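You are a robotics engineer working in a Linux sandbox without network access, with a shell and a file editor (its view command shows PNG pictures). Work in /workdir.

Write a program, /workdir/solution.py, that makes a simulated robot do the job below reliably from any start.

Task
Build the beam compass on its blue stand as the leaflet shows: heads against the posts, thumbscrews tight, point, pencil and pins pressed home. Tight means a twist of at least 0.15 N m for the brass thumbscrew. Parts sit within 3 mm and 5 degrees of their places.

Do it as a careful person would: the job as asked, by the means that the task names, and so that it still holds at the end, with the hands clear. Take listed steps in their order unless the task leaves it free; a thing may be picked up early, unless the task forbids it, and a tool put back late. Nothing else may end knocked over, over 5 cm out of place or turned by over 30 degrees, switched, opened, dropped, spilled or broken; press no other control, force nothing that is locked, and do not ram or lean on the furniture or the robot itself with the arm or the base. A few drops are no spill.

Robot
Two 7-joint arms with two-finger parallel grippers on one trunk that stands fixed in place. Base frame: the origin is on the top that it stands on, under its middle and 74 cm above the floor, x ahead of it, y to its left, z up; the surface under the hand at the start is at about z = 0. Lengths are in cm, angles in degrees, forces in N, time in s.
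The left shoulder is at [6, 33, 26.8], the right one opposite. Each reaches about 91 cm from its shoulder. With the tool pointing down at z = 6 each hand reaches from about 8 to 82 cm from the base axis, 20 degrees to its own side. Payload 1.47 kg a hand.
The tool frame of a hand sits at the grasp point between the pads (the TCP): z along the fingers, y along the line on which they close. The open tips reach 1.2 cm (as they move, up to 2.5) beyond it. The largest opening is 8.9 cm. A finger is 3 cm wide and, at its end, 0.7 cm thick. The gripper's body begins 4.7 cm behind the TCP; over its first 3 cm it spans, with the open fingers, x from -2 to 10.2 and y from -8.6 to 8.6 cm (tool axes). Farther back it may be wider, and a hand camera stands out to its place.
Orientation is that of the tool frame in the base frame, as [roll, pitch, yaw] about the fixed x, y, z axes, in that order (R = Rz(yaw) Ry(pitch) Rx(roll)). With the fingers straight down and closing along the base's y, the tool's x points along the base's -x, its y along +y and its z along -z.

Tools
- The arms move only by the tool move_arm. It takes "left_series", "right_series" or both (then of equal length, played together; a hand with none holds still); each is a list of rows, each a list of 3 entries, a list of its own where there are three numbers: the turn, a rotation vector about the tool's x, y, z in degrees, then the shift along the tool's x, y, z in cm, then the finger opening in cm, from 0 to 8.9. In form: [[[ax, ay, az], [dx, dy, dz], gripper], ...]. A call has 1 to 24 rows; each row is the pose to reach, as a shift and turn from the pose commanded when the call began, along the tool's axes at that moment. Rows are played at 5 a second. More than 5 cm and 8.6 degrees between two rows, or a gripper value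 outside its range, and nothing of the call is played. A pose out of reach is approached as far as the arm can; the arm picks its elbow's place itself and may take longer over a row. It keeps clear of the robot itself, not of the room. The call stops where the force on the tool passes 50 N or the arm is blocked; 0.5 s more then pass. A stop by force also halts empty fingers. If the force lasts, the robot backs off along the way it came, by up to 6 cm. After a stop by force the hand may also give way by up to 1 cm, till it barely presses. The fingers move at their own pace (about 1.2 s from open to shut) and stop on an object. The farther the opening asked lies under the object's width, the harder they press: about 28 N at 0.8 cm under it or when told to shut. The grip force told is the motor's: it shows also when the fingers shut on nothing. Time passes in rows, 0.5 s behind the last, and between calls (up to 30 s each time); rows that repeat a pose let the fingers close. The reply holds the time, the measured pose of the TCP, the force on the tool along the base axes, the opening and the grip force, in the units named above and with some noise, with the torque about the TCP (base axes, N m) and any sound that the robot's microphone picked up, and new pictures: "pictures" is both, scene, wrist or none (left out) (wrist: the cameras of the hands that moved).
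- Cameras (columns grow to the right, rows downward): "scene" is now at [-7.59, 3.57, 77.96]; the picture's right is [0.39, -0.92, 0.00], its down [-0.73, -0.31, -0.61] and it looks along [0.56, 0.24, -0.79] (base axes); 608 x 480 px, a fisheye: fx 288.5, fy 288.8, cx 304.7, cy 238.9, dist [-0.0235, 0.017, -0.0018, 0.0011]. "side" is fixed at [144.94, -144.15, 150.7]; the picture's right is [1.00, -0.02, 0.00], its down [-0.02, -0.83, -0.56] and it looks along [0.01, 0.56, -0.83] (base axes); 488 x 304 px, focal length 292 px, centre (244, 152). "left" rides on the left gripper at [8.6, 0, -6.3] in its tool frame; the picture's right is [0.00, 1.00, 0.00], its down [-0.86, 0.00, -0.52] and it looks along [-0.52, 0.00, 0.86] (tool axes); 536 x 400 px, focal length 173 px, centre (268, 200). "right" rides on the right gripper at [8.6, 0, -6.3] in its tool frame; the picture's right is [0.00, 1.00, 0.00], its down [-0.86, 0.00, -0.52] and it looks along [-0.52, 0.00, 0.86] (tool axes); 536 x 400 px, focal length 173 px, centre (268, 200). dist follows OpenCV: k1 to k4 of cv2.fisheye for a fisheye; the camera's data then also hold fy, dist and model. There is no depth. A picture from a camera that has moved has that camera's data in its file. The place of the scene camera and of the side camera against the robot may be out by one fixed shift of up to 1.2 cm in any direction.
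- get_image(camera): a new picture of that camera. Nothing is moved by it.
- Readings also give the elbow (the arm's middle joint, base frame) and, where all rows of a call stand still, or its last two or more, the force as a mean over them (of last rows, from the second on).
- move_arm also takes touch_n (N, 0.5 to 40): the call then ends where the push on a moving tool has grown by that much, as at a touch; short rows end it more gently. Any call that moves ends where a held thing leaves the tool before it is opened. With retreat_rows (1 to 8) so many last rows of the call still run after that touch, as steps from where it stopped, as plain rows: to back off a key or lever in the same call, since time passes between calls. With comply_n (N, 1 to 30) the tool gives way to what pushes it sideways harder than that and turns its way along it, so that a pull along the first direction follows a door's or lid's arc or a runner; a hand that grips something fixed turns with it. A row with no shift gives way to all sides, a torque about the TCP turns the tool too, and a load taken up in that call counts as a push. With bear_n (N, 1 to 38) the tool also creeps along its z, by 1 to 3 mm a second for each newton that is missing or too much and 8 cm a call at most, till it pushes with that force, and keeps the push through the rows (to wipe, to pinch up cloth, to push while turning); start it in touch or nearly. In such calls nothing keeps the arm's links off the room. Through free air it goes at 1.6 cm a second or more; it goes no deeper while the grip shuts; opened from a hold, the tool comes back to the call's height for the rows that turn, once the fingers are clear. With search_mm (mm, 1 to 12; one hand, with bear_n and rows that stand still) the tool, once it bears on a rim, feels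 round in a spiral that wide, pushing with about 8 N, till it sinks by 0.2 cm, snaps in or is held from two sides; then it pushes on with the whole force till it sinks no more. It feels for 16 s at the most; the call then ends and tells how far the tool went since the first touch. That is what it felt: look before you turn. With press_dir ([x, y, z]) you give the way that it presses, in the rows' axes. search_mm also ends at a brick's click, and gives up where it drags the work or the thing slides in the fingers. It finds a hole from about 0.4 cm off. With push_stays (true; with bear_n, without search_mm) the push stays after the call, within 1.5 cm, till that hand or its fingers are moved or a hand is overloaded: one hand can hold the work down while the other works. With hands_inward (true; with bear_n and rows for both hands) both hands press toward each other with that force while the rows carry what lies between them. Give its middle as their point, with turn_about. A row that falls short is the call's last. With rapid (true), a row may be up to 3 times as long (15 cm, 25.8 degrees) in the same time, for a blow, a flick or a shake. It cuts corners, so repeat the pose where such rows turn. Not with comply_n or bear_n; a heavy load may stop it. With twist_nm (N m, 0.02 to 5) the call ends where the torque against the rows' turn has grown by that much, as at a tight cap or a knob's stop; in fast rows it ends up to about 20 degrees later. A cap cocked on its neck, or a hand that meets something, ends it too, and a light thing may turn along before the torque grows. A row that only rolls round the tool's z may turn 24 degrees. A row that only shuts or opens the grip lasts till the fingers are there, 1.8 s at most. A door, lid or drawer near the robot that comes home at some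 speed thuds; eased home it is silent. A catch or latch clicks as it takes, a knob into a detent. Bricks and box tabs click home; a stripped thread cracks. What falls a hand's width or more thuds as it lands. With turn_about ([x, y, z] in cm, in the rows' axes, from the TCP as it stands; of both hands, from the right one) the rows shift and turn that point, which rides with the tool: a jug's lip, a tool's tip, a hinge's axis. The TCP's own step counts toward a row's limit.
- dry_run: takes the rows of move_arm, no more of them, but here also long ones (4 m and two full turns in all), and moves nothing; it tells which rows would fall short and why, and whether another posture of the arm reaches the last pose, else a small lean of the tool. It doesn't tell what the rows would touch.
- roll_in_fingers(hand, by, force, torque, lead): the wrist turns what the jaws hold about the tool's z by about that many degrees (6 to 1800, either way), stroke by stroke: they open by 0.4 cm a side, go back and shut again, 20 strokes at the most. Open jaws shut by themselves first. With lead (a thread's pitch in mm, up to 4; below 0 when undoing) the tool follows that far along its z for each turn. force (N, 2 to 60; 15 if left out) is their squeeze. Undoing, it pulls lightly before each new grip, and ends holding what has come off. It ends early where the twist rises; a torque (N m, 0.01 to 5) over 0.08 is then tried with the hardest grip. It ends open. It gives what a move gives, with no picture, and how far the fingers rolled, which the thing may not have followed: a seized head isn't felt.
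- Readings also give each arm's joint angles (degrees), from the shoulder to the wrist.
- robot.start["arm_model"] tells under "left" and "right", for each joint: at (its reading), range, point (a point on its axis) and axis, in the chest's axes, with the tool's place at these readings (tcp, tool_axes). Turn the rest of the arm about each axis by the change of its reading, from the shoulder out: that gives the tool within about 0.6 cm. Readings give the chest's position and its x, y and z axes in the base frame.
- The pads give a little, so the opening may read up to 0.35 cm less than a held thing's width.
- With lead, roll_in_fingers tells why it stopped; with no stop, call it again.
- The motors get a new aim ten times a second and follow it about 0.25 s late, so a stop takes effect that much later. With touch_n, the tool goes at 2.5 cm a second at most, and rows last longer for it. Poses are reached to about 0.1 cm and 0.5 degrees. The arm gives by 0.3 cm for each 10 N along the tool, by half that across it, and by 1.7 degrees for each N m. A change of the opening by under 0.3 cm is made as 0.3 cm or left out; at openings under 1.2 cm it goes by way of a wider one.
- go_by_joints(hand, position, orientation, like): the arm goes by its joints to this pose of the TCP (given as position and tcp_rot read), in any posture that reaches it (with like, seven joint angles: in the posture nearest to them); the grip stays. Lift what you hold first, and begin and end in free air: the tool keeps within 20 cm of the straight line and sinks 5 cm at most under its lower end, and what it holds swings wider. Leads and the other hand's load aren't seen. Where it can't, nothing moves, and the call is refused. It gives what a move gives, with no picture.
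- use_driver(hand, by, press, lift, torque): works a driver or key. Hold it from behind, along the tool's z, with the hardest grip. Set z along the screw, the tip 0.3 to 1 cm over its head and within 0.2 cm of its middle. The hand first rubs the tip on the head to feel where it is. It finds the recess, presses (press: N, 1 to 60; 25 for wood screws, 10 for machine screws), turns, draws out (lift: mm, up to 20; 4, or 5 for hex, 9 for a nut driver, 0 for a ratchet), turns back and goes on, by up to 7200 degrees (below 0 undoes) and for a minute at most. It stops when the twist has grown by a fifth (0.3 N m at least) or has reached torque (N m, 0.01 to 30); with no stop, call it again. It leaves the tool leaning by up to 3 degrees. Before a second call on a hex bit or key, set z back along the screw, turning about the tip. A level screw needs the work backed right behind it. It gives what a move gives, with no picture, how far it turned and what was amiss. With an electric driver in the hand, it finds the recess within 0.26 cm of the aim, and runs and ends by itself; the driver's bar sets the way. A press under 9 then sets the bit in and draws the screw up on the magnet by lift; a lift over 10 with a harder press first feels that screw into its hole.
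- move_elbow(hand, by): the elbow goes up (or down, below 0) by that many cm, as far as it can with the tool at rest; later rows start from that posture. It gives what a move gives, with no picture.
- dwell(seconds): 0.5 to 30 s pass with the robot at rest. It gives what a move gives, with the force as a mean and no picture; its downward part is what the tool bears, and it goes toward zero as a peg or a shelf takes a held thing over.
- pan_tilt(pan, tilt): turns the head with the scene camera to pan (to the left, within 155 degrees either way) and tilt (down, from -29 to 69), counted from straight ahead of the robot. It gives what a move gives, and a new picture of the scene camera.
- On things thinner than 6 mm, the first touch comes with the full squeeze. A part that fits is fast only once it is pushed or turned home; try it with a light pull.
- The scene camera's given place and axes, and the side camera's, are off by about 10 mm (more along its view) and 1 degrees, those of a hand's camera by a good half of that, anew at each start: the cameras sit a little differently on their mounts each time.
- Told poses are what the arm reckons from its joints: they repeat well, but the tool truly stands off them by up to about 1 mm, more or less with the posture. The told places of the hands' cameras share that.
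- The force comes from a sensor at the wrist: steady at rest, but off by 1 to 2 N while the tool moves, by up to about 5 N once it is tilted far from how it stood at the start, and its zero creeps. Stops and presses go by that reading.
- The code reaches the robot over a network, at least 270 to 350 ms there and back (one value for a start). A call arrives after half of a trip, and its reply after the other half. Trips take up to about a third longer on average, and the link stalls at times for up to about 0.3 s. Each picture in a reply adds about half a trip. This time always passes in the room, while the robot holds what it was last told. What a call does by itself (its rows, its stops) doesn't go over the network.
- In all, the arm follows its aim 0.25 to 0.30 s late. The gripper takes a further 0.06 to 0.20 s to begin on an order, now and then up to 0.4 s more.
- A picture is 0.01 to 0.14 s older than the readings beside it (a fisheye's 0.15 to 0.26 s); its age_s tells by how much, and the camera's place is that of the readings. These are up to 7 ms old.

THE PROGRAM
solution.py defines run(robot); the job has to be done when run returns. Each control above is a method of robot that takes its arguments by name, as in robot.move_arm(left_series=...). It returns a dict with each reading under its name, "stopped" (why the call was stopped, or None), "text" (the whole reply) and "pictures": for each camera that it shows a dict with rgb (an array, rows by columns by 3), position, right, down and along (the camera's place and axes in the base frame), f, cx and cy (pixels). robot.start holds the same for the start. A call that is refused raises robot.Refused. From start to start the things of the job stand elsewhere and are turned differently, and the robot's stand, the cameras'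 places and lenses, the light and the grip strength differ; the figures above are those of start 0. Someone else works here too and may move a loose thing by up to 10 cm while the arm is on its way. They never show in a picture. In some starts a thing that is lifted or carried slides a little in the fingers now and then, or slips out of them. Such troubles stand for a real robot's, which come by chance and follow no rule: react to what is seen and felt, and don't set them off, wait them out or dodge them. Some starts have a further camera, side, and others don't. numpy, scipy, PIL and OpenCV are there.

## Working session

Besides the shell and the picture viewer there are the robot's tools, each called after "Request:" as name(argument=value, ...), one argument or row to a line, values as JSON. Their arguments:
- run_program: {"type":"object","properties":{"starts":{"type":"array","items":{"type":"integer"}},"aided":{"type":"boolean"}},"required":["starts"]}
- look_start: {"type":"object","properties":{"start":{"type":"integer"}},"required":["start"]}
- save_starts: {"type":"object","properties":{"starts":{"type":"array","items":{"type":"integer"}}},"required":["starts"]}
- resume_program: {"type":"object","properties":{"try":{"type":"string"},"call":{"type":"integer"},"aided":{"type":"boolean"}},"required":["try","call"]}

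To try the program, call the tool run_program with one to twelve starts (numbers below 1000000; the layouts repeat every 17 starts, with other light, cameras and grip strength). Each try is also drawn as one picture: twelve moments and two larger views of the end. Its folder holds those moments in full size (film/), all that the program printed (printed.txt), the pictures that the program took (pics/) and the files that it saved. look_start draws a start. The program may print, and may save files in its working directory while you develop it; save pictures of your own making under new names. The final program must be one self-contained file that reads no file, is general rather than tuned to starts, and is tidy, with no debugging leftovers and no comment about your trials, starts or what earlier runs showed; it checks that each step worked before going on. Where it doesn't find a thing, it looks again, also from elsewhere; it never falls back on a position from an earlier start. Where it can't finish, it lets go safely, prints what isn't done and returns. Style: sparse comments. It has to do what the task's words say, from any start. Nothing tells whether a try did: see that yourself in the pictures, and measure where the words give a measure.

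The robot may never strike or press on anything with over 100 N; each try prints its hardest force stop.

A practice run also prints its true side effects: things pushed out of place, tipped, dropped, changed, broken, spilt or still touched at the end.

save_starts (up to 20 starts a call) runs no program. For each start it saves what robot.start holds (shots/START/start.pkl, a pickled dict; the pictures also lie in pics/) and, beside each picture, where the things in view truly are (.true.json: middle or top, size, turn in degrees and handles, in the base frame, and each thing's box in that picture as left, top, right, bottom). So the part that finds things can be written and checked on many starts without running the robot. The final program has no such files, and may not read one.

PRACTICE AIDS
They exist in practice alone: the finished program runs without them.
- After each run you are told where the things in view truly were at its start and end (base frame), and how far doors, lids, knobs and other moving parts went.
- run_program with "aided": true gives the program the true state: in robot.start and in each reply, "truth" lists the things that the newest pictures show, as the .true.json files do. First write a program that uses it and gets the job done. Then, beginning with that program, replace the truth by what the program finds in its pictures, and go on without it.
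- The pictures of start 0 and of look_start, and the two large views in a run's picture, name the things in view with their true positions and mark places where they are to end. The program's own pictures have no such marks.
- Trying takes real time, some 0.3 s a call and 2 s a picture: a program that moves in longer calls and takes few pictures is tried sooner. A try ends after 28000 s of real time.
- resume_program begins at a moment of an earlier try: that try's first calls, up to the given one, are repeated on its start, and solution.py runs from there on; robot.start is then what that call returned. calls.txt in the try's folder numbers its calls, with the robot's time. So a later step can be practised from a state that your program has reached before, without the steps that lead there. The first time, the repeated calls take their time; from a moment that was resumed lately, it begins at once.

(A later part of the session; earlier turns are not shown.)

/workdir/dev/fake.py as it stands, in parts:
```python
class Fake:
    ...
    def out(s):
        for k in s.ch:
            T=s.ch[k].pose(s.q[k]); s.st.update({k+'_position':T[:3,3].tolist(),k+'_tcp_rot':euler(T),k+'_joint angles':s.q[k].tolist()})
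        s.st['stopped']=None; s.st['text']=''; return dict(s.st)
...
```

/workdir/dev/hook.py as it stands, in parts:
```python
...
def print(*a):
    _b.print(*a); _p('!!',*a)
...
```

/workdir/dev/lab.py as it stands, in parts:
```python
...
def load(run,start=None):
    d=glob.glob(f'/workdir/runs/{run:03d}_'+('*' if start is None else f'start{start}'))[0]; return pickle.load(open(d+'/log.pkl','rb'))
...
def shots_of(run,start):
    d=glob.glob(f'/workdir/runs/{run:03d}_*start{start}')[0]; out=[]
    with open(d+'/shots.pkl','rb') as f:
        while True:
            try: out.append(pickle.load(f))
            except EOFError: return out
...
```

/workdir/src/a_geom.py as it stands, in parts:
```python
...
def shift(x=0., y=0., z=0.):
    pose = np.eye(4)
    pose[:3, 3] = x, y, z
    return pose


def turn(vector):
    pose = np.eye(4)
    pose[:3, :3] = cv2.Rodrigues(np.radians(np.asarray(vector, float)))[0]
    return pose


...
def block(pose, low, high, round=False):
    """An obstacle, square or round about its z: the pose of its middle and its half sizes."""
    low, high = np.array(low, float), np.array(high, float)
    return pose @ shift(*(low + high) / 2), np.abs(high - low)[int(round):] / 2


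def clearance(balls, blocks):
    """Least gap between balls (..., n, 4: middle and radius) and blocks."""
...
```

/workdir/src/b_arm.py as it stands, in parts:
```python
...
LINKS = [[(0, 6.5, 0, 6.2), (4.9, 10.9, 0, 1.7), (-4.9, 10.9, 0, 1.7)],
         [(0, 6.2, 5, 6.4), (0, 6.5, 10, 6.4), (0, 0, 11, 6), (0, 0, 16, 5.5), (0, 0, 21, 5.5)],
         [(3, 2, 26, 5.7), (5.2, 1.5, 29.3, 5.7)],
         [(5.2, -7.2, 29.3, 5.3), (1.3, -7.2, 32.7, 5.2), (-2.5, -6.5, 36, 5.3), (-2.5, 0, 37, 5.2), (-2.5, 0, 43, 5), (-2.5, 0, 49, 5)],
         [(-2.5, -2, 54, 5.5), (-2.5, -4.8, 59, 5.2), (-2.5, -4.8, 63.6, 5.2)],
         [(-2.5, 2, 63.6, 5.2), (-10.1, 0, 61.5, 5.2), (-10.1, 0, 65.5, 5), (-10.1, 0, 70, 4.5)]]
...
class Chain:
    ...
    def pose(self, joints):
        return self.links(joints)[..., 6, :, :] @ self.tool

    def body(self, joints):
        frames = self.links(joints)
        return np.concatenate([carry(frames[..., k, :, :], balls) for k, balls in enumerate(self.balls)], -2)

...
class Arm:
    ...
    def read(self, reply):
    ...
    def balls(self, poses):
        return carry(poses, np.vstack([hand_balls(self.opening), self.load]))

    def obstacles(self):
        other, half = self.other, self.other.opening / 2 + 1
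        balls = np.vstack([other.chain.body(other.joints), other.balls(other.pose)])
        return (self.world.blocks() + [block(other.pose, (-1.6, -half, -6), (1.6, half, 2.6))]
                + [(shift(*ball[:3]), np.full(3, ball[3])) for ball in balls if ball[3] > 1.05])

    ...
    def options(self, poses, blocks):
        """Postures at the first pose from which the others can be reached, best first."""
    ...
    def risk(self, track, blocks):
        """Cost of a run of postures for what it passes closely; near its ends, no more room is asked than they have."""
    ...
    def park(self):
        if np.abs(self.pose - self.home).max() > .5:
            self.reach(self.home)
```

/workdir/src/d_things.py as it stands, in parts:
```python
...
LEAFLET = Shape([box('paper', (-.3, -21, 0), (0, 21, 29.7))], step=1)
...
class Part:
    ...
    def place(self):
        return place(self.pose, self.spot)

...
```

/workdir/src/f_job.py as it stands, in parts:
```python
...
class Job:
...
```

Request:
save_starts(
  starts=[100,101,102,103,104,105,106,107,108,109,110,111,112,113,114,115,116,117,118,119],
)

```text
shots/100: start.pkl, pics/000_scene.true.json, pics/000_right.true.json, pics/000_left.true.json, pics/000_side.true.json
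shots/101: start.pkl, pics/000_scene.true.json, pics/000_right.true.json, pics/000_left.true.json, pics/000_side.true.json
shots/102: start.pkl, pics/000_scene.true.json, pics/000_right.true.json, pics/000_left.true.json, pics/000_side.true.json
shots/103: start.pkl, pics/000_scene.true.json, pics/000_right.true.json, pics/000_left.true.json, pics/000_side.true.json
shots/104: start.pkl, pics/000_scene.true.json, pics/000_right.true.json, pics/000_left.true.json, pics/000_side.true.json
shots/105: start.pkl, pics/000_scene.true.json, pics/000_right.true.json, pics/000_left.true.json, pics/000_side.true.json
shots/106: start.pkl, pics/000_scene.true.json, pics/000_right.true.json, pics/000_left.true.json, pics/000_side.true.json
shots/107: start.pkl, pics/000_scene.true.json, pics/000_right.true.json, pics/000_left.true.json, pics/000_side.true.json
shots/108: start.pkl, pics/000_scene.true.json, pics/000_right.true.json, pics/000_left.true.json, pics/000_side.true.json
shots/109: start.pkl, pics/000_scene.true.json, pics/000_right.true.json, pics/000_left.true.json, pics/000_side.true.json
shots/110: start.pkl, pics/000_scene.true.json, pics/000_right.true.json, pics/000_left.true.json, pics/000_side.true.json
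shots/111: start.pkl, pics/000_scene.true.json, pics/000_right.true.json, pics/000_left.true.json, pics/000_side.true.json
shots/112: start.pkl, pics/000_scene.true.json, pics/000_right.true.json, pics/000_left.true.json, pics/000_side.true.json
shots/113: start.pkl, pics/000_scene.true.json, pics/000_right.true.json, pics/000_left.true.json, pics/000_side.true.json
shots/114: start.pkl, pics/000_scene.true.json, pics/000_right.true.json, pics/000_left.true.json, pics/000_side.true.json
shots/115: start.pkl, pics/000_scene.true.json, pics/000_right.true.json, pics/000_left.true.json, pics/000_side.true.json
shots/116: start.pkl, pics/000_scene.true.json, pics/000_right.true.json, pics/000_left.true.json, pics/000_side.true.json
shots/117: start.pkl, pics/000_scene.true.json, pics/000_right.true.json, pics/000_left.true.json, pics/000_side.true.json
shots/118: start.pkl, pics/000_scene.true.json, pics/000_right.true.json, pics/000_left.true.json, pics/000_side.true.json
shots/119: start.pkl, pics/000_scene.true.json, pics/000_right.true.json, pics/000_left.true.json, pics/000_side.true.json
```

Request:
save_starts(
  starts=[120,121,122,123,124,125,126,127,128,129,130,131,132,133,134,135,136,137,138,139],
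)

```text
shots/120: start.pkl, pics/000_scene.true.json, pics/000_right.true.json, pics/000_left.true.json, pics/000_side.true.json
shots/121: start.pkl, pics/000_scene.true.json, pics/000_right.true.json, pics/000_left.true.json, pics/000_side.true.json
shots/122: start.pkl, pics/000_scene.true.json, pics/000_right.true.json, pics/000_left.true.json, pics/000_side.true.json
shots/123: start.pkl, pics/000_scene.true.json, pics/000_right.true.json, pics/000_left.true.json, pics/000_side.true.json
shots/124: start.pkl, pics/000_scene.true.json, pics/000_right.true.json, pics/000_left.true.json, pics/000_side.true.json
shots/125: start.pkl, pics/000_scene.true.json, pics/000_right.true.json, pics/000_left.true.json, pics/000_side.true.json
shots/126: start.pkl, pics/000_scene.true.json, pics/000_right.true.json, pics/000_left.true.json, pics/000_side.true.json
shots/127: start.pkl, pics/000_scene.true.json, pics/000_right.true.json, pics/000_left.true.json, pics/000_side.true.json
shots/128: start.pkl, pics/000_scene.true.json, pics/000_right.true.json, pics/000_left.true.json, pics/000_side.true.json
shots/129: start.pkl, pics/000_scene.true.json, pics/000_right.true.json, pics/000_left.true.json, pics/000_side.true.json
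shots/130: start.pkl, pics/000_scene.true.json, pics/000_right.true.json, pics/000_left.true.json, pics/000_side.true.json
shots/131: start.pkl, pics/000_scene.true.json, pics/000_right.true.json, pics/000_left.true.json, pics/000_side.true.json
shots/132: start.pkl, pics/000_scene.true.json, pics/000_right.true.json, pics/000_left.true.json, pics/000_side.true.json
shots/133: start.pkl, pics/000_scene.true.json, pics/000_right.true.json, pics/000_left.true.json, pics/000_side.true.json
shots/134: start.pkl, pics/000_scene.true.json, pics/000_right.true.json, pics/000_left.true.json, pics/000_side.true.json
shots/135: start.pkl, pics/000_scene.true.json, pics/000_right.true.json, pics/000_left.true.json, pics/000_side.true.json
shots/136: start.pkl, pics/000_scene.true.json, pics/000_right.true.json, pics/000_left.true.json, pics/000_side.true.json
shots/137: start.pkl, pics/000_scene.true.json, pics/000_right.true.json, pics/000_left.true.json, pics/000_side.true.json
shots/138: start.pkl, pics/000_scene.true.json, pics/000_right.true.json, pics/000_left.true.json, pics/000_side.true.json
shots/139: start.pkl, pics/000_scene.true.json, pics/000_right.true.json, pics/000_left.true.json, pics/000_side.true.json
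```

Request:
save_starts(
  starts=[140,141,142,143,144,145,146,147,148,149,150,151,152,153,154,155,156,157,158,159],
)

```text
shots/140: start.pkl, pics/000_scene.true.json, pics/000_right.true.json, pics/000_left.true.json, pics/000_side.true.json
shots/141: start.pkl, pics/000_scene.true.json, pics/000_right.true.json, pics/000_left.true.json, pics/000_side.true.json
shots/142: start.pkl, pics/000_scene.true.json, pics/000_right.true.json, pics/000_left.true.json, pics/000_side.true.json
shots/143: start.pkl, pics/000_scene.true.json, pics/000_right.true.json, pics/000_left.true.json, pics/000_side.true.json
shots/144: start.pkl, pics/000_scene.true.json, pics/000_right.true.json, pics/000_left.true.json, pics/000_side.true.json
shots/145: start.pkl, pics/000_scene.true.json, pics/000_right.true.json, pics/000_left.true.json, pics/000_side.true.json
shots/146: start.pkl, pics/000_scene.true.json, pics/000_right.true.json, pics/000_left.true.json, pics/000_side.true.json
shots/147: start.pkl, pics/000_scene.true.json, pics/000_right.true.json, pics/000_left.true.json, pics/000_side.true.json
shots/148: start.pkl, pics/000_scene.true.json, pics/000_right.true.json, pics/000_left.true.json, pics/000_side.true.json
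shots/149: start.pkl, pics/000_scene.true.json, pics/000_right.true.json, pics/000_left.true.json, pics/000_side.true.json
shots/150: start.pkl, pics/000_scene.true.json, pics/000_right.true.json, pics/000_left.true.json, pics/000_side.true.json
shots/151: start.pkl, pics/000_scene.true.json, pics/000_right.true.json, pics/000_left.true.json, pics/000_side.true.json
shots/152: start.pkl, pics/000_scene.true.json, pics/000_right.true.json, pics/000_left.true.json, pics/000_side.true.json
shots/153: start.pkl, pics/000_scene.true.json, pics/000_right.true.json, pics/000_left.true.json, pics/000_side.true.json
shots/154: start.pkl, pics/000_scene.true.json, pics/000_right.true.json, pics/000_left.true.json, pics/000_side.true.json
shots/155: start.pkl, pics/000_scene.true.json, pics/000_right.true.json, pics/000_left.true.json, pics/000_side.true.json
shots/156: start.pkl, pics/000_scene.true.json, pics/000_right.true.json, pics/000_left.true.json, pics/000_side.true.json
shots/157: start.pkl, pics/000_scene.true.json, pics/000_right.true.json, pics/000_left.true.json, pics/000_side.true.json
shots/158: start.pkl, pics/000_scene.true.json, pics/000_right.true.json, pics/000_left.true.json, pics/000_side.true.json
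shots/159: start.pkl, pics/000_scene.true.json, pics/000_right.true.json, pics/000_left.true.json, pics/000_side.true.json
```

```bash
cd /workdir && cat dev/fake.py; cat > dev/t_park.py <<'E'
exec(open('/workdir/dev/lab.py').read())
import os
for n in [int(a) for a in sys.argv[1:]] or sorted(int(d) for d in os.listdir('/workdir/shots')):
    f=Fake(n); job=Job(f); out=[]
    for side in ('right','left'):
        h=job.hands[side]; q0=h.joints.copy()
        r0=clearance(h.chain.body(q0)[len(LINKS[0]):],h.obstacles())
        try: h.park(); out.append(f'{side[0]} ok')
        except Trouble as e: out.append(f'{side[0]} FAIL {e}')
        out.append(f'{q0.round()} room {r0:.1f}')
    print(n,*out)
E
python3 dev/t_park.py 48 6 10 15
```

```text
class Fake:
    class Refused(Exception): pass
    def __init__(s,n):
        s.start=pickle.load(open(f'shots/{n}/start.pkl','rb')); s.st=dict(s.start); s.t=0
        s.ch={k:Chain(s.start['arm_model'][k],np.array(s.start['chest position'])) for k in ('left','right')}
        s.q={k:np.array(s.start[k+'_joint angles'],float) for k in s.ch}
        s.out()
    def out(s):
        for k in s.ch:
            T=s.ch[k].pose(s.q[k]); s.st.update({k+'_position':T[:3,3].tolist(),k+'_tcp_rot':euler(T),k+'_joint angles':s.q[k].tolist()})
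        s.st['stopped']=None; s.st['text']=''; return dict(s.st)
    def move_arm(s,**kw):
        for k in s.ch:
            if k+'_series' in kw:
                T0=s.ch[k].pose(s.q[k])
                for w,d,g in kw[k+'_series']: s.q[k]=s.ch[k].solve(T0@shift(*d)@turn(w),s.q[k][None],6)[0][0]
                s.st[k+'_width']=g
        return s.out()
    def go_by_joints(s,hand,position,orientation,like):
        getattr(s,'loud',0) and print('   jump',hand,s.q[hand].round(),np.round(like)); s.q[hand]=np.array(like); return s.out()
    def get_image(s,camera): return s.out()
48 r FAIL the right arm finds no free way [ -44.   46.   68.   80.  -43.   82. -156.] room -1.1 l ok [  55.  -53.  -40.  126.  -31.   98. -156.] room -0.8
6 r ok [ -38.   38.   54.   81.  -31.   76. -162.] room -1.5 l ok [  55.  -46.  -30.  125.  -21.   96. -150.] room 2.9
10 r ok [ -40.   41.   59.   81.  -35.   78. -160.] room -1.4 l ok [  72.  -62.  -39.  126.  -35.  106. -140.] room -2.8
15 r ok [ -36.   37.   52.   81.  -29.   76. -163.] room -1.6 l ok [  58.  -50.  -31.  127.  -24.   98. -147.] room 1.3
```

```bash
cd /workdir && time python3 dev/t_park.py 2>&1 | cut -c1-200
```

```text
0 r ok [  57.  -31.  -45.  126.  -22.   78. -159.] room 7.4 l ok [  63.   56. -112.  108.   50.   97.  126.] room 0.4
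1 r ok [  77.  -46.  -55.  123.  -36.   88. -146.] room 8.9 l ok [  67.  -53.  -49.  129.  -37.   91. -148.] room -1.4
2 r ok [  43.    2.    4.   91.   -0.   86. -133.] room 4.6 l ok [-12. -12.  -9. 117.  -2.  75. 160.] room 1.0
3 r ok [   6.    5.   23.  106.   -2.   70. -151.] room 1.3 l ok [  64.  -41.  -39.  134.  -24.   81. -144.] room 3.3
4 r ok [  28.    2.    8.  108.   -0.   69. -145.] room 3.4 l ok [  45.  -34.  -35.  135.  -19.   75. -160.] room 6.8
5 r ok [  31.   10.   10.   83.   -2.   87. -139.] room 3.1 l ok [  66.  -43.  -42.  125.  -27.   90. -147.] room 2.2
6 r ok [ -38.   38.   54.   81.  -31.   76. -162.] room -1.5 l ok [  55.  -46.  -30.  125.  -21.   96. -150.] room 2.9
7 r ok [  49.  -15.  -11.  123.   -3.   72. -141.] room 6.1 l ok [  83.  -46.  -45.  122.  -30.   94. -134.] room 1.9
8 r ok [  31.    1.    4.   96.   -0.   83. -146.] room 3.7 l ok [  57.  -45.  -32.  129.  -22.   91. -148.] room 2.8
9 r ok [  81.  -52.  -59.  128.  -42.   87. -142.] room 9.2 l ok [  74.  -26.  -65.  120.  -25.   73. -161.] room 6.2
10 r ok [ -40.   41.   59.   81.  -35.   78. -160.] room -1.4 l ok [  72.  -62.  -39.  126.  -35.  106. -140.] room -2.8
11 r ok [  45.   -8.  -16.  116.   -2.   72. -150.] room 5.4 l ok [  84.  -49.  -57.  124.  -39.   89. -140.] room -0.4
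12 r ok [  46.  -17.   -9.  122.   -3.   75. -142.] room 6.0 l ok [  86.  -50.  -45.  122.  -33.   98. -132.] room 0.6
13 r ok [  83.  -23.  -50.  121.  -18.   75. -140.] room 8.3 l ok [  72.  -27.  -43.  125.  -18.   76. -143.] room 8.0
14 r ok [  84.  -53.  -56.  122.  -41.   94. -141.] room 9.2 l ok [  34.  -33.  -30.  130.  -16.   79. -169.] room 6.0
15 r ok [ -36.   37.   52.   81.  -29.   76. -163.] room -1.6 l ok [  58.  -50.  -31.  127.  -24.   98. -147.] room 1.3
16 r ok [  48.  -17.  -10.  116.   -3.   81. -141.] room 6.1 l ok [  81.  -47.  -46.  126.  -32.   90. -134.] room 1.2
48 r FAIL the right arm finds no free way [ -44.   46.   68.   80.  -43.   82. -156.] room -1.1 l ok [  55.  -53.  -40.  126.  -31.   98. -156.] room -0.8
100 r ok [ -39.   39.   56.   81.  -33.   77. -161.] room -1.5 l ok [  59.  -55.  -32.  128.  -26.  101. -146.] room -0.1
101 r ok [  48.  -16.  -11.  123.   -3.   73. -141.] room 6.1 l ok [  83.  -44.  -46.  122.  -30.   92. -135.] room 2.3
102 r ok [ -38.   38.   54.   81.  -31.   76. -162.] room -1.5 l ok [  60.  -47.  -36.  122.  -26.   98. -150.] room 1.8
103 r ok [ 103.  -31.  -85.  102.  -32.   82. -156.] room 9.1 l ok [  67.  -75.  -28.  147.  -28.  105. -128.] room -4.6
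104 r ok [  31.   10.   10.   89.   -2.   82. -139.] room 3.1 l ok [ 105.  -43.  -86.  111.  -44.   77. -148.] room 1.8
105 r ok [  38.  -11.    2.  116.    0.   75. -141.] room 5.0 l ok [  67.  -28.  -58.  124.  -24.   73. -161.] room 6.2
106 r ok [  26.    2.    9.  110.   -0.   68. -145.] room 3.2 l ok [  57.  -55.  -26.  144.  -21.   89. -138.] room 0.5
107 r ok [  38.   -8.    4.  108.    0.   79. -139.] room 4.8 l ok [  59.  -62.  -23.  137.  -20.  102. -137.] room -1.1
108 r ok [ 105.  -41.  -88.  111.  -42.   76. -149.] room 9.3 l ok [  66.  -37.  -36.  119.  -20.   92. -145.] room 5.1
109 r ok [  35.  -11.    4.  111.    1.   80. -141.] room 4.8 l ok [  57.   60. -136.  138.   37.   93.   85.] room -0.5
110 r ok [  43.  -14.   -4.  118.   -1.   75. -141.] room 5.6 l FAIL the left arm finds no free way [-91. -19.  68. 111.  18.  77. 152.] room 0.1
111 r ok [ 35.  36. -49.  81.  27.  75. 164.] room 1.5 l ok [  68.  -61.  -26.  134.  -23.  103. -131.] room -1.7
112 r ok [ -40.   41.   59.   81.  -35.   78. -160.] room -1.4 l ok [  57.  -43.  -34.  131.  -22.   87. -148.] room 3.3
113 r ok [  53.  -18.  -15.  112.   -5.   85. -141.] room 6.6 l ok [  71.  -31.  -45.  120.  -21.   83. -147.] room 6.5
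114 r ok [  83.  -18.  -51.  120.  -15.   72. -142.] room 8.2 l ok [  57.  -39.  -22.  126.  -14.   91. -140.] room 5.9
115 r ok [  48.  -17.  -10.  122.   -3.   75. -142.] room 6.1 l ok [  81.  -45.  -47.  128.  -31.   87. -134.] room 1.6
116 r ok [ 105.  -44.  -86.  110.  -45.   78. -147.] room 9.3 l ok [  64.  -55.  -41.  121.  -34.  103. -152.] room -2.1
117 r ok [  77.  -46.  -54.  122.  -36.   89. -146.] room 8.9 l ok [  65.  -59.  -46.  130.  -38.   97. -149.] room -3.0
118 r ok [  41.  -13.   -2.  117.   -0.   76. -141.] room 5.4 l ok [  82.  -51.  -43.  122.  -32.   98. -133.] room 0.2
119 r ok [  74.  -44.  -54.  124.  -34.   85. -148.] room 8.7 l ok [  56.  -34.  -50.  125.  -26.   80. -164.] room 4.5
120 r ok [ -40.   41.   59.   81.  -35.   78. -160.] room -1.4 l ok [  60.  -51.  -43.  126.  -32.   95. -153.] room -0.5
121 r ok [  17.   20.   22.   83.   -8.   79. -141.] room 1.2 l ok [  71.  -41.  -54.  125.  -32.   84. -150.] room 1.7
122 r ok [  44.  -14.   -6.  116.   -1.   78. -141.] room 5.7 l ok [  56.  -46.  -32.  130.  -23.   91. -148.] room 2.6
123 r ok [  26.    4.   11.   99.   -1.   77. -142.] room 3.1 l ok [  68.  -52.  -35.  124.  -28.  101. -141.] room -0.1
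124 r ok [  26.    8.   14.   85.   -2.   87. -140.] room 2.8 l ok [  57.  -55.  -43.  135.  -34.   91. -152.] room -1.0
125 r ok [  77.  -45.  -54.  120.  -35.   90. -147.] room 8.8 l ok [  91.  -47.  -58.  116.  -38.   92. -139.] room 1.2
126 r ok [  26.   -2.    5.  112.    0.   70. -148.] room 3.6 l ok [  58.  -40.  -32.  122.  -20.   93. -148.] room 4.6
127 r ok [  27.   -1.    6.  112.    0.   69. -147.] room 3.5 l ok [-52. -26.  34. 121.  14.  82. 157.] room -1.3
128 r ok [  48.  -28.  -40.  126.  -18.   77. -164.] room 6.7 l ok [  60.  -47.  -46.  131.  -32.   86. -154.] room 0.7
129 r ok [ 105.  -34.  -82.   97.  -34.   88. -155.] room 9.1 l ok [  40.  -35.  -30.  128.  -17.   84. -164.] room 6.5
130 r ok [  40.  -12.   -1.  113.   -0.   79. -141.] room 5.2 l ok [  82.  -44.  -49.  130.  -32.   84. -134.] room 1.8
131 r ok [  27.   -1.    6.  113.    0.   69. -148.] room 3.6 l ok [  55.  -40.  -33.  132.  -21.   84. -149.] room 4.3
132 r ok [  56.  -20.  -18.  119.   -6.   80. -140.] room 6.8 l ok [  84.  -36.  -49.  124.  -27.   82. -136.] room 5.0
133 r ok [ -40.   41.   59.   81.  -35.   78. -160.] room -1.4 l ok [  74.  -56.  -37.  124.  -31.  104. -137.] room -1.1
134 r ok [ 105.  -40.  -88.  111.  -42.   75. -150.] room 9.3 l ok [  68.  -52.  -46.  123.  -34.   97. -149.] room -1.2
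135 r ok [  43.  -13.   -4.  116.   -1.   77. -141.] room 5.6 l ok [  84.  -38.  -48.  120.  -27.   88. -136.] room 4.5
136 r FAIL the right arm finds no free way [ -43.   44.   65.   80.  -40.   80. -158.] room -1.2 l ok [  46.  -39.  -27.  131.  -16.   85. -154.] room 6.2
137 r ok [ 103.  -31.  -84.  100.  -31.   84. -157.] room 9.1 l ok [  57.  -51.  -44.  131.  -33.   91. -155.] room -0.3
138 r ok [  39.   -6.    3.  109.    0.   77. -138.] room 4.8 l ok [  92.  -69.  -38.  122.  -40.  116. -123.] room -2.6
139 r ok [  36.   -9.    4.  113.    1.   77. -140.] room 4.8 l ok [  55.  -50.  -30.  126.  -23.   98. -149.] room 1.8
140 r ok [  24.    5.   13.  105.   -1.   70. -142.] room 2.9 l ok [  64.  -51.  -44.  124.  -33.   96. -152.] room -0.7
141 r ok [  36.   -9.    4.  109.    1.   80. -140.] room 4.8 l ok [  61.  -46.  -45.  126.  -30.   90. -154.] room 1.1
142 r ok [  84.  -56.  -59.  127.  -45.   90. -139.] room 9.3 l ok [  49.  -32.  -45.  131.  -22.   74. -165.] room 6.3
143 r ok [  41.  -12.   -2.  119.   -0.   73. -141.] room 5.4 l ok [  79.  -52.  -45.  119.  -35.  101. -140.] room -0.5
144 r ok [  35.  -11.    4.  113.    1.   78. -141.] room 4.8 l ok [  65.  -47.  -36.  125.  -25.   95. -143.] room 1.5
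145 r ok [ 105.  -37.  -89.  111.  -39.   74. -152.] room 9.2 l ok [  46.  -35.  -25.  125.  -14.   88. -154.] room 6.9
146 r ok [ 106.  -37.  -80.   95.  -37.   92. -153.] room 9.2 l ok [  62.  -54.  -43.  126.  -34.   98. -152.] room -1.6
147 r ok [  42.  -13.   -4.  112.   -1.   81. -141.] room 5.5 l ok [  70.  -48.  -41.  131.  -29.   89. -139.] room 0.6
148 r ok [  45.  -15.   -7.  117.   -2.   78. -141.] room 5.9 l ok [  55.  -43.  -21.  127.  -14.   94. -141.] room 4.9
149 r ok [  43.  -13.   -4.  121.   -1.   72. -141.] room 5.6 l ok [  69.  -37.  -30.  126.  -17.   87. -134.] room 5.8
150 r ok [  74.  -44.  -54.  125.  -34.   85. -148.] room 8.7 l ok [  54.  -65.  -34.  143.  -31.   96. -146.] room -2.0
151 r ok [ 34.  36. -48.  81.  27.  75. 164.] room 1.5 l ok [  56.  -65.  -27.  152.  -25.   91. -137.] room -1.8
152 r ok [  36.  -10.    4.  107.    1.   83. -141.] room 4.8 l ok [  71.  -27.  -55.  125.  -23.   73. -154.] room 6.9
153 r ok [ 24.  31. -33.  82.  17.  72. 170.] room 0.9 l ok [  56.  -42.  -31.  126.  -20.   92. -149.] room 3.9
154 r ok [ 105.  -42.  -81.  103.  -42.   86. -149.] room 9.3 l ok [  56.  -63.  -36.  144.  -32.   93. -145.] room -1.8
155 r ok [  33.   11.    9.   88.   -2.   82. -138.] room 3.2 l ok [  47.  -40.  -26.  126.  -16.   92. -154.] room 5.8
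156 r ok [  44.  -14.   -5.  112.   -1.   82. -141.] room 5.7 l ok [  64.  -52.  -46.  127.  -34.   94. -151.] room -1.0
157 r ok [  30.    8.   10.   96.   -2.   76. -140.] room 3.1 l ok [ 10.  -9. -24. 119.  -4.  69. 168.] room 2.6
158 r ok [  27.    8.   13.   86.   -2.   86. -140.] room 2.9 l ok [  70.  -48.  -36.  122.  -27.   99. -141.] room 1.0
159 r ok [ -40.   41.   59.   81.  -35.   78. -160.] room -1.4 l ok [  44.  -30.  -23.  126.  -11.   82. -155.] room 6.5
real	0m19.894s
user	0m18.858s
sys	0m0.276s
```

```bash
cd /workdir && cat > dev/t_park2.py <<'E'
exec(open('/workdir/dev/lab.py').read())
for n,side in ((48,'right'),(136,'right'),(110,'left'),(10,'right'),(127,'left')):
    f=Fake(n); job=Job(f); h=job.hands[side]; bl=h.obstacles(); B=h.chain.body(h.joints)
    print(n,side,h.pose[:3,3],f.start[side+'_elbow'])
    R=np.array([[clearance(B[[k]],[b]) for b in bl[:6]] for k in range(len(B))])
    for k in range(len(B)):
        if R[k].min()<4: print('  ball',k,B[k],'block',R[k].argmin(),R[k].min().round(1))
    goals,costs=h.options([h.home],bl)
    for g,c in list(zip(goals,costs))[:4]:
        tr=np.linspace(h.joints,g,30); Bs=h.chain.body(tr)[:,3:]
        print('  goal',g.round(),round(c),'risk',round(h.risk(tr,bl)),[clearance(Bs,[b]).min().round(1) for b in bl[:6]],clearance(h.balls(h.chain.pose(tr)),bl).min().round(1))
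E
python3 dev/t_park2.py
```

```text
48 right [ 66.56 -33.01  21.64] [25.6, -45.11, 45.6]
  ball 0 [ 10.51 -28.31  26.82   6.2 ] block 4 -4.5
  ball 1 [ 17.09 -28.53  26.82   1.7 ] block 4 2.9
  ball 2 [ 10.03 -21.74  26.82   1.7 ] block 4 -0.1
  ball 3 [ 12.91 -31.03  30.27   6.4 ] block 4 -1.1
  ball 4 [ 15.72 -33.33  33.72   6.4 ] block 4 3.6
  goal [ 78. -66. -53. 129. -48. 100.  39.] 0 risk 1007 [np.float64(20.0), np.float64(20.0), np.float64(11.2), np.float64(15.2), np.float64(-1.8), np.float64(18.1)] 11.1
  goal [ 78. -66. -53. 129. -48. 100.  39.] 0 risk 1007 [np.float64(20.0), np.float64(20.0), np.float64(11.2), np.float64(15.2), np.float64(-1.8), np.float64(18.1)] 11.1
  goal [ 82. -71. -53. 128. -51. 104.  42.] 0 risk 1007 [np.float64(20.0), np.float64(20.0), np.float64(11.1), np.float64(15.2), np.float64(-1.8), np.float64(18.1)] 11.4
  goal [ 77. -64. -53. 129. -47.  98.  38.] 0 risk 1006 [np.float64(20.0), np.float64(20.0), np.float64(11.2), np.float64(15.2), np.float64(-1.8), np.float64(18.1)] 11.1
136 right [ 66.49 -33.05  21.58] [25.41, -44.41, 46.21]
  ball 0 [ 10.4  -28.22  26.8    6.2 ] block 4 -4.5
  ball 1 [ 16.98 -28.31  26.8    1.7 ] block 4 2.8
  ball 2 [  9.78 -21.67  26.8    1.7 ] block 4 0.1
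  ball 3 [ 12.76 -30.81  30.38   6.4 ] block 4 -1.2
  ball 4 [ 15.52 -32.95  33.97   6.4 ] block 4 3.5
  goal [ 79. -67. -53. 129. -48. 101.  39.] 0 risk 1005 [np.float64(20.0), np.float64(20.0), np.float64(11.2), np.float64(15.2), np.float64(-1.8), np.float64(18.2)] 11.4
  goal [ 78. -66. -53. 129. -48. 100.  39.] 0 risk 1005 [np.float64(20.0), np.float64(20.0), np.float64(11.2), np.float64(15.2), np.float64(-1.8), np.float64(18.2)] 11.4
  goal [ 82. -71. -53. 128. -51. 104.  42.] 0 risk 1005 [np.float64(20.0), np.float64(20.0), np.float64(11.1), np.float64(15.2), np.float64(-1.8), np.float64(18.2)] 11.6
  goal [ 77. -64. -53. 129. -47.  98.  38.] 0 risk 1005 [np.float64(20.0), np.float64(20.0), np.float64(11.2), np.float64(15.2), np.float64(-1.8), np.float64(18.2)] 11.3
110 left [49.71 43.52 30.08] [11.01, 25.4, 55.1]
  ball 0 [12.51 33.12 26.8   6.2 ] block 4 -0.1
  ball 2 [17.   28.31 26.8   1.7 ] block 4 2.8
  ball 3 [12.24 31.49 31.53  6.4 ] block 4 0.1
  ball 4 [12.57 29.87 36.26  6.4 ] block 4 3.4
  goal [ 47. -39. -43. 132. -26.  79.  16.] 3 risk 1018 [np.float64(20.0), np.float64(4.3), np.float64(9.7), np.float64(12.2), np.float64(-1.5), np.float64(19.5)] 10.2
  goal [ 44. -37. -41. 132. -24.  79.  14.] 3 risk 1018 [np.float64(20.0), np.float64(5.1), np.float64(10.1), np.float64(12.3), np.float64(-1.5), np.float64(19.5)] 10.2
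  goal [ 113.   40. -135.  132.   27.   81.  -35.] 8 risk 1059 [np.float64(20.0), np.float64(5.3), np.float64(12.1), np.float64(4.8), np.float64(-1.0), np.float64(13.6)] -0.5
  goal [ 37. -34. -36. 133. -20.  77.  11.] 8 risk 1017 [np.float64(20.0), np.float64(7.2), np.float64(10.8), np.float64(12.5), np.float64(-1.4), np.float64(19.5)] 10.2
10 right [ 66.54 -32.98  21.54] [25.1, -43.21, 47.19]
  ball 0 [ 10.18 -28.02  26.79   6.2 ] block 4 -4.5
  ball 1 [ 16.76 -27.8   26.79   1.7 ] block 4 2.5
  ball 2 [  9.25 -21.5   26.79   1.7 ] block 4 0.6
  ball 3 [ 12.49 -30.35  30.57   6.4 ] block 4 -1.4
  ball 4 [ 15.18 -32.22  34.36   6.4 ] block 4 3.3
  goal [ 78. -66. -53. 129. -48. 100.  39.] 0 risk 2 [np.float64(20.0), np.float64(20.0), np.float64(11.2), np.float64(15.2), np.float64(-1.8), np.float64(18.5)] 11.7
  goal [ 78. -66. -53. 129. -48. 100.  39.] 0 risk 2 [np.float64(20.0), np.float64(20.0), np.float64(11.2), np.float64(15.2), np.float64(-1.8), np.float64(18.5)] 11.7
  goal [ 82. -71. -53. 128. -51. 104.  42.] 0 risk 3 [np.float64(20.0), np.float64(20.0), np.float64(11.1), np.float64(15.2), np.float64(-1.8), np.float64(18.5)] 11.8
  goal [ 77. -64. -53. 129. -47.  99.  38.] 0 risk 2 [np.float64(20.0), np.float64(20.0), np.float64(11.2), np.float64(15.2), np.float64(-1.8), np.float64(18.5)] 11.7
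127 left [42.72 38.99 32.69] [2.69, 24.21, 55.11]
  ball 0 [11.08 28.95 26.82  6.2 ] block 4 -4.2
  ball 1 [17.58 30.06 26.82  1.7 ] block 4 4.0
  ball 2 [11.49 22.38 26.82  1.7 ] block 4 -1.5
  ball 3 [ 9.49 27.42 31.31  6.4 ] block 4 -1.3
  ball 4 [ 8.36 25.52 35.81  6.4 ] block 4 3.2
  goal [ 47. -39. -43. 132. -26.  79.  16.] 3 risk 0 [np.float64(20.0), np.float64(4.3), np.float64(9.6), np.float64(12.1), np.float64(-1.3), np.float64(20.0)] 12.2
  goal [ 44. -37. -41. 132. -24.  78.  14.] 3 risk 0 [np.float64(20.0), np.float64(5.2), np.float64(9.9), np.float64(12.1), np.float64(-1.3), np.float64(20.0)] 12.2
  goal [ 37. -34. -36. 133. -20.  77.  11.] 7 risk 0 [np.float64(20.0), np.float64(7.2), np.float64(10.5), np.float64(12.1), np.float64(-1.3), np.float64(20.0)] 12.2
  goal [ 113.   40. -135.  132.   27.   80.  -35.] 8 risk 1022 [np.float64(20.0), np.float64(8.2), np.float64(12.1), np.float64(4.8), np.float64(-1.3), np.float64(14.7)] 0.6
```

```bash
cd /workdir && python3 - <<'E'
import cv2,numpy as np
ims=[cv2.resize(cv2.imread(f'shots/{n}/pics/000_{c}.png'),(488,380)) for c in ('scene','side') for n in (48,110,127)]
cv2.imwrite('d/o.png',np.vstack([np.hstack(ims[:3]),np.hstack(ims[3:])]))
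E
```

```text
(no output)
```

View /workdir/d/o.png

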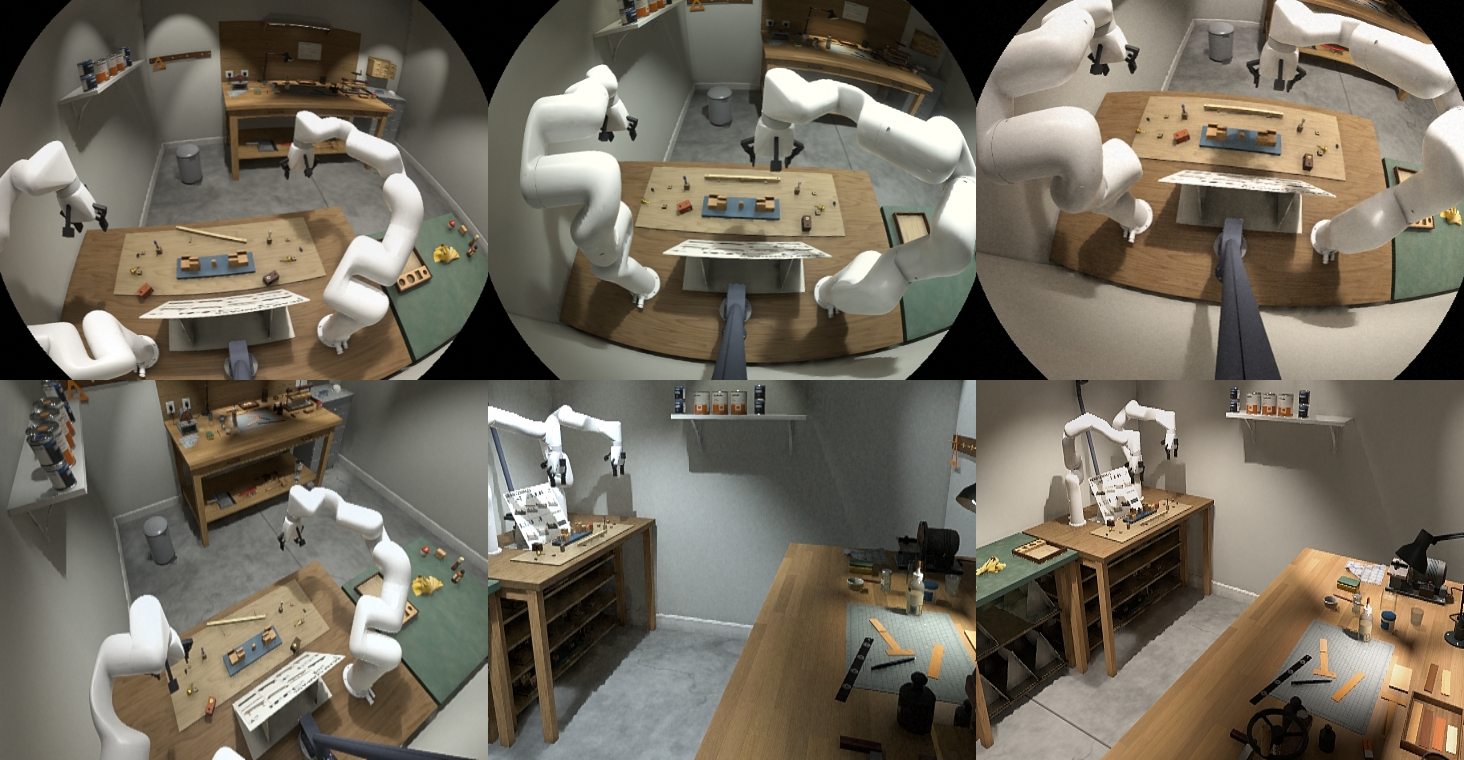

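```bash
cd /workdir && cat > dev/t_park3.py <<'E'
exec(open('/workdir/dev/lab.py').read())
import os,json
rows=[]
for n in [int(a) for a in sys.argv[1:]] or sorted(int(d) for d in os.listdir('/workdir/shots')):
    T={}
    for c in ('scene','side','left','right'):
        p=f'shots/{n}/pics/000_{c}.true.json'
        if os.path.exists(p):
            j=json.load(open(p))
            for t in (j if isinstance(j,list) else j['things']): T[t['name']]=t
    if n==0 : print(T.get('compass leaflet'))
    L=T.get('compass leaflet'); S=T.get('compass stand')
    f=Fake(n); job=Job(f); out=[]
    for side in ('right','left'):
        h=job.hands[side]; track=[h.joints.copy()]
        g0=f.go_by_joints
        def g(hand,position,orientation,like): track.append(np.array(like)); return g0(hand,position,orientation,like)
        f.go_by_joints=g
        try: h.park(); ok='ok'
        except Trouble as e: ok='FAIL'
        f.go_by_joints=g0; track.append(h.joints)
        tr=np.vstack([np.linspace(a,b,20) for a,b in zip(track,track[1:])]); B=h.chain.body(tr)
        r=''
        if L:
            c=np.array(L['centre']); bl=[block(shift(*c)@turn(Z*(L['yaw']-90))@shift(3.0,0,0.5)@turn(Y*-30),(-.3,-21,-14.85),(0,21,14.85))]
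            r=np.array([clearance(B[:,s],bl).min() for s in (slice(0,3),slice(3,4),slice(4,None))]).round(1)
            r=f'{r} at start {clearance(B[0,:3],bl):.1f}'
        out.append(f'{side[0]} {ok} j1 {track[0][0]:.0f} {r}')
    print(n,'yc',S and S['centre'][1],'leaflet',L and L['centre'],*out)
E
python3 - <<'E'
import json
print(json.load(open('/workdir/shots/110/pics/000_scene.true.json')))
E
grep -h "leaflet" runs/054_start13/trace.txt | head -3; python3 - <<'E'
exec(open('/workdir/dev/lab.py').read())
for s in (13,37,21,23,24):
    e=shots_of(54,s)[-1]; print(s,place(e['world']['leaflet'],LEAFLET.centre))
E
```

```text
{'time_s': 0.0, 'things': [{'name': 'compass beam', 'centre': [54.0, 0.0, 2.7], 'size': [32.4, 1.2, 1.8], 'yaw': 90.0, 'tilt': 0, 'foot_top_z': [1.8, 3.6], 'box': [270, 221, 365, 230]}, {'name': 'dark sliding head', 'centre': [33.0, -25.2, 2.7], 'size': [3.0, 5.3, 3.6], 'yaw': -93.0, 'tilt': 0, 'foot_top_z': [0.9, 4.5], 'box': [390, 271, 403, 293]}, {'name': 'red sliding head', 'centre': [38.0, 22.1, 2.7], 'size': [3.0, 5.3, 3.6], 'yaw': -148.0, 'tilt': 0, 'foot_top_z': [0.9, 4.5], 'box': [234, 252, 256, 271]}, {'name': 'brass thumbscrew', 'centre': [41.2, -32.1, 1.7], 'size': [2.4, 2.4, 4.2], 'yaw': 18.0, 'tilt': 74, 'foot_top_z': [-0.3, 3.7], 'box': [407, 260, 421, 268]}, {'name': 'steel centre point', 'centre': [48.5, -23.0, 4.9], 'size': [1.2, 1.2, 8.0], 'yaw': 90.0, 'tilt': 1, 'foot_top_z': [0.9, 8.9]}, {'name': 'black stop pin', 'centre': [43.2, -39.4, 1.5], 'size': [1.2, 1.2, 2.2], 'yaw': -96.0, 'tilt': 90, 'foot_top_z': [0.7, 2.2]}, {'name': 'brass thumbscrew', 'centre': [40.0, 39.5, 1.7], 'size': [2.4, 2.4, 4.2], 'yaw': -140.0, 'tilt': 74, 'foot_top_z': [-0.3, 3.7], 'box': [191, 250, 203, 258]}, {'name': 'blue pencil stub', 'centre': [48.6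, 23.0, 4.9], 'size': [1.2, 1.2, 8.0], 'yaw': 90.0, 'tilt': 1, 'foot_top_z': [0.9, 8.9]}, {'name': 'black stop pin', 'centre': [46.3, 38.3, 1.5], 'size': [1.2, 1.2, 2.2], 'yaw': 132.0, 'tilt': 90, 'foot_top_z': [0.7, 2.2]}, {'name': 'compass stand', 'centre': [39.5, 0.0, 4.6], 'size': [30.0, 9.0, 7.3], 'yaw': 90.0, 'tilt': 0, 'foot_top_z': [0.9, 8.2], 'box': [266, 244, 364, 279]}, {'name': 'compass leaflet', 'centre': [16.1, -2.3, 13.3], 'size': [42.0, 19.3, 26.5], 'yaw': 91.0, 'tilt': 0, 'foot_top_z': [0.0, 26.5], 'box': [216, 299, 430, 369]}, {'name': 'compass board', 'centre': [44.5, 0.0, 2.2], 'size': [84.0, 32.0, 4.3], 'yaw': 90.0, 'tilt': 0, 'foot_top_z': [0.0, 4.3], 'box': [182, 212, 447, 301]}]}
13 [18.68 -3.06 13.76]
37 [19.48 -0.39 13.64]
21 [19.57  0.86 13.66]
23 [19.47  3.79 13.76]
24 [18.6   0.98 13.56]
```

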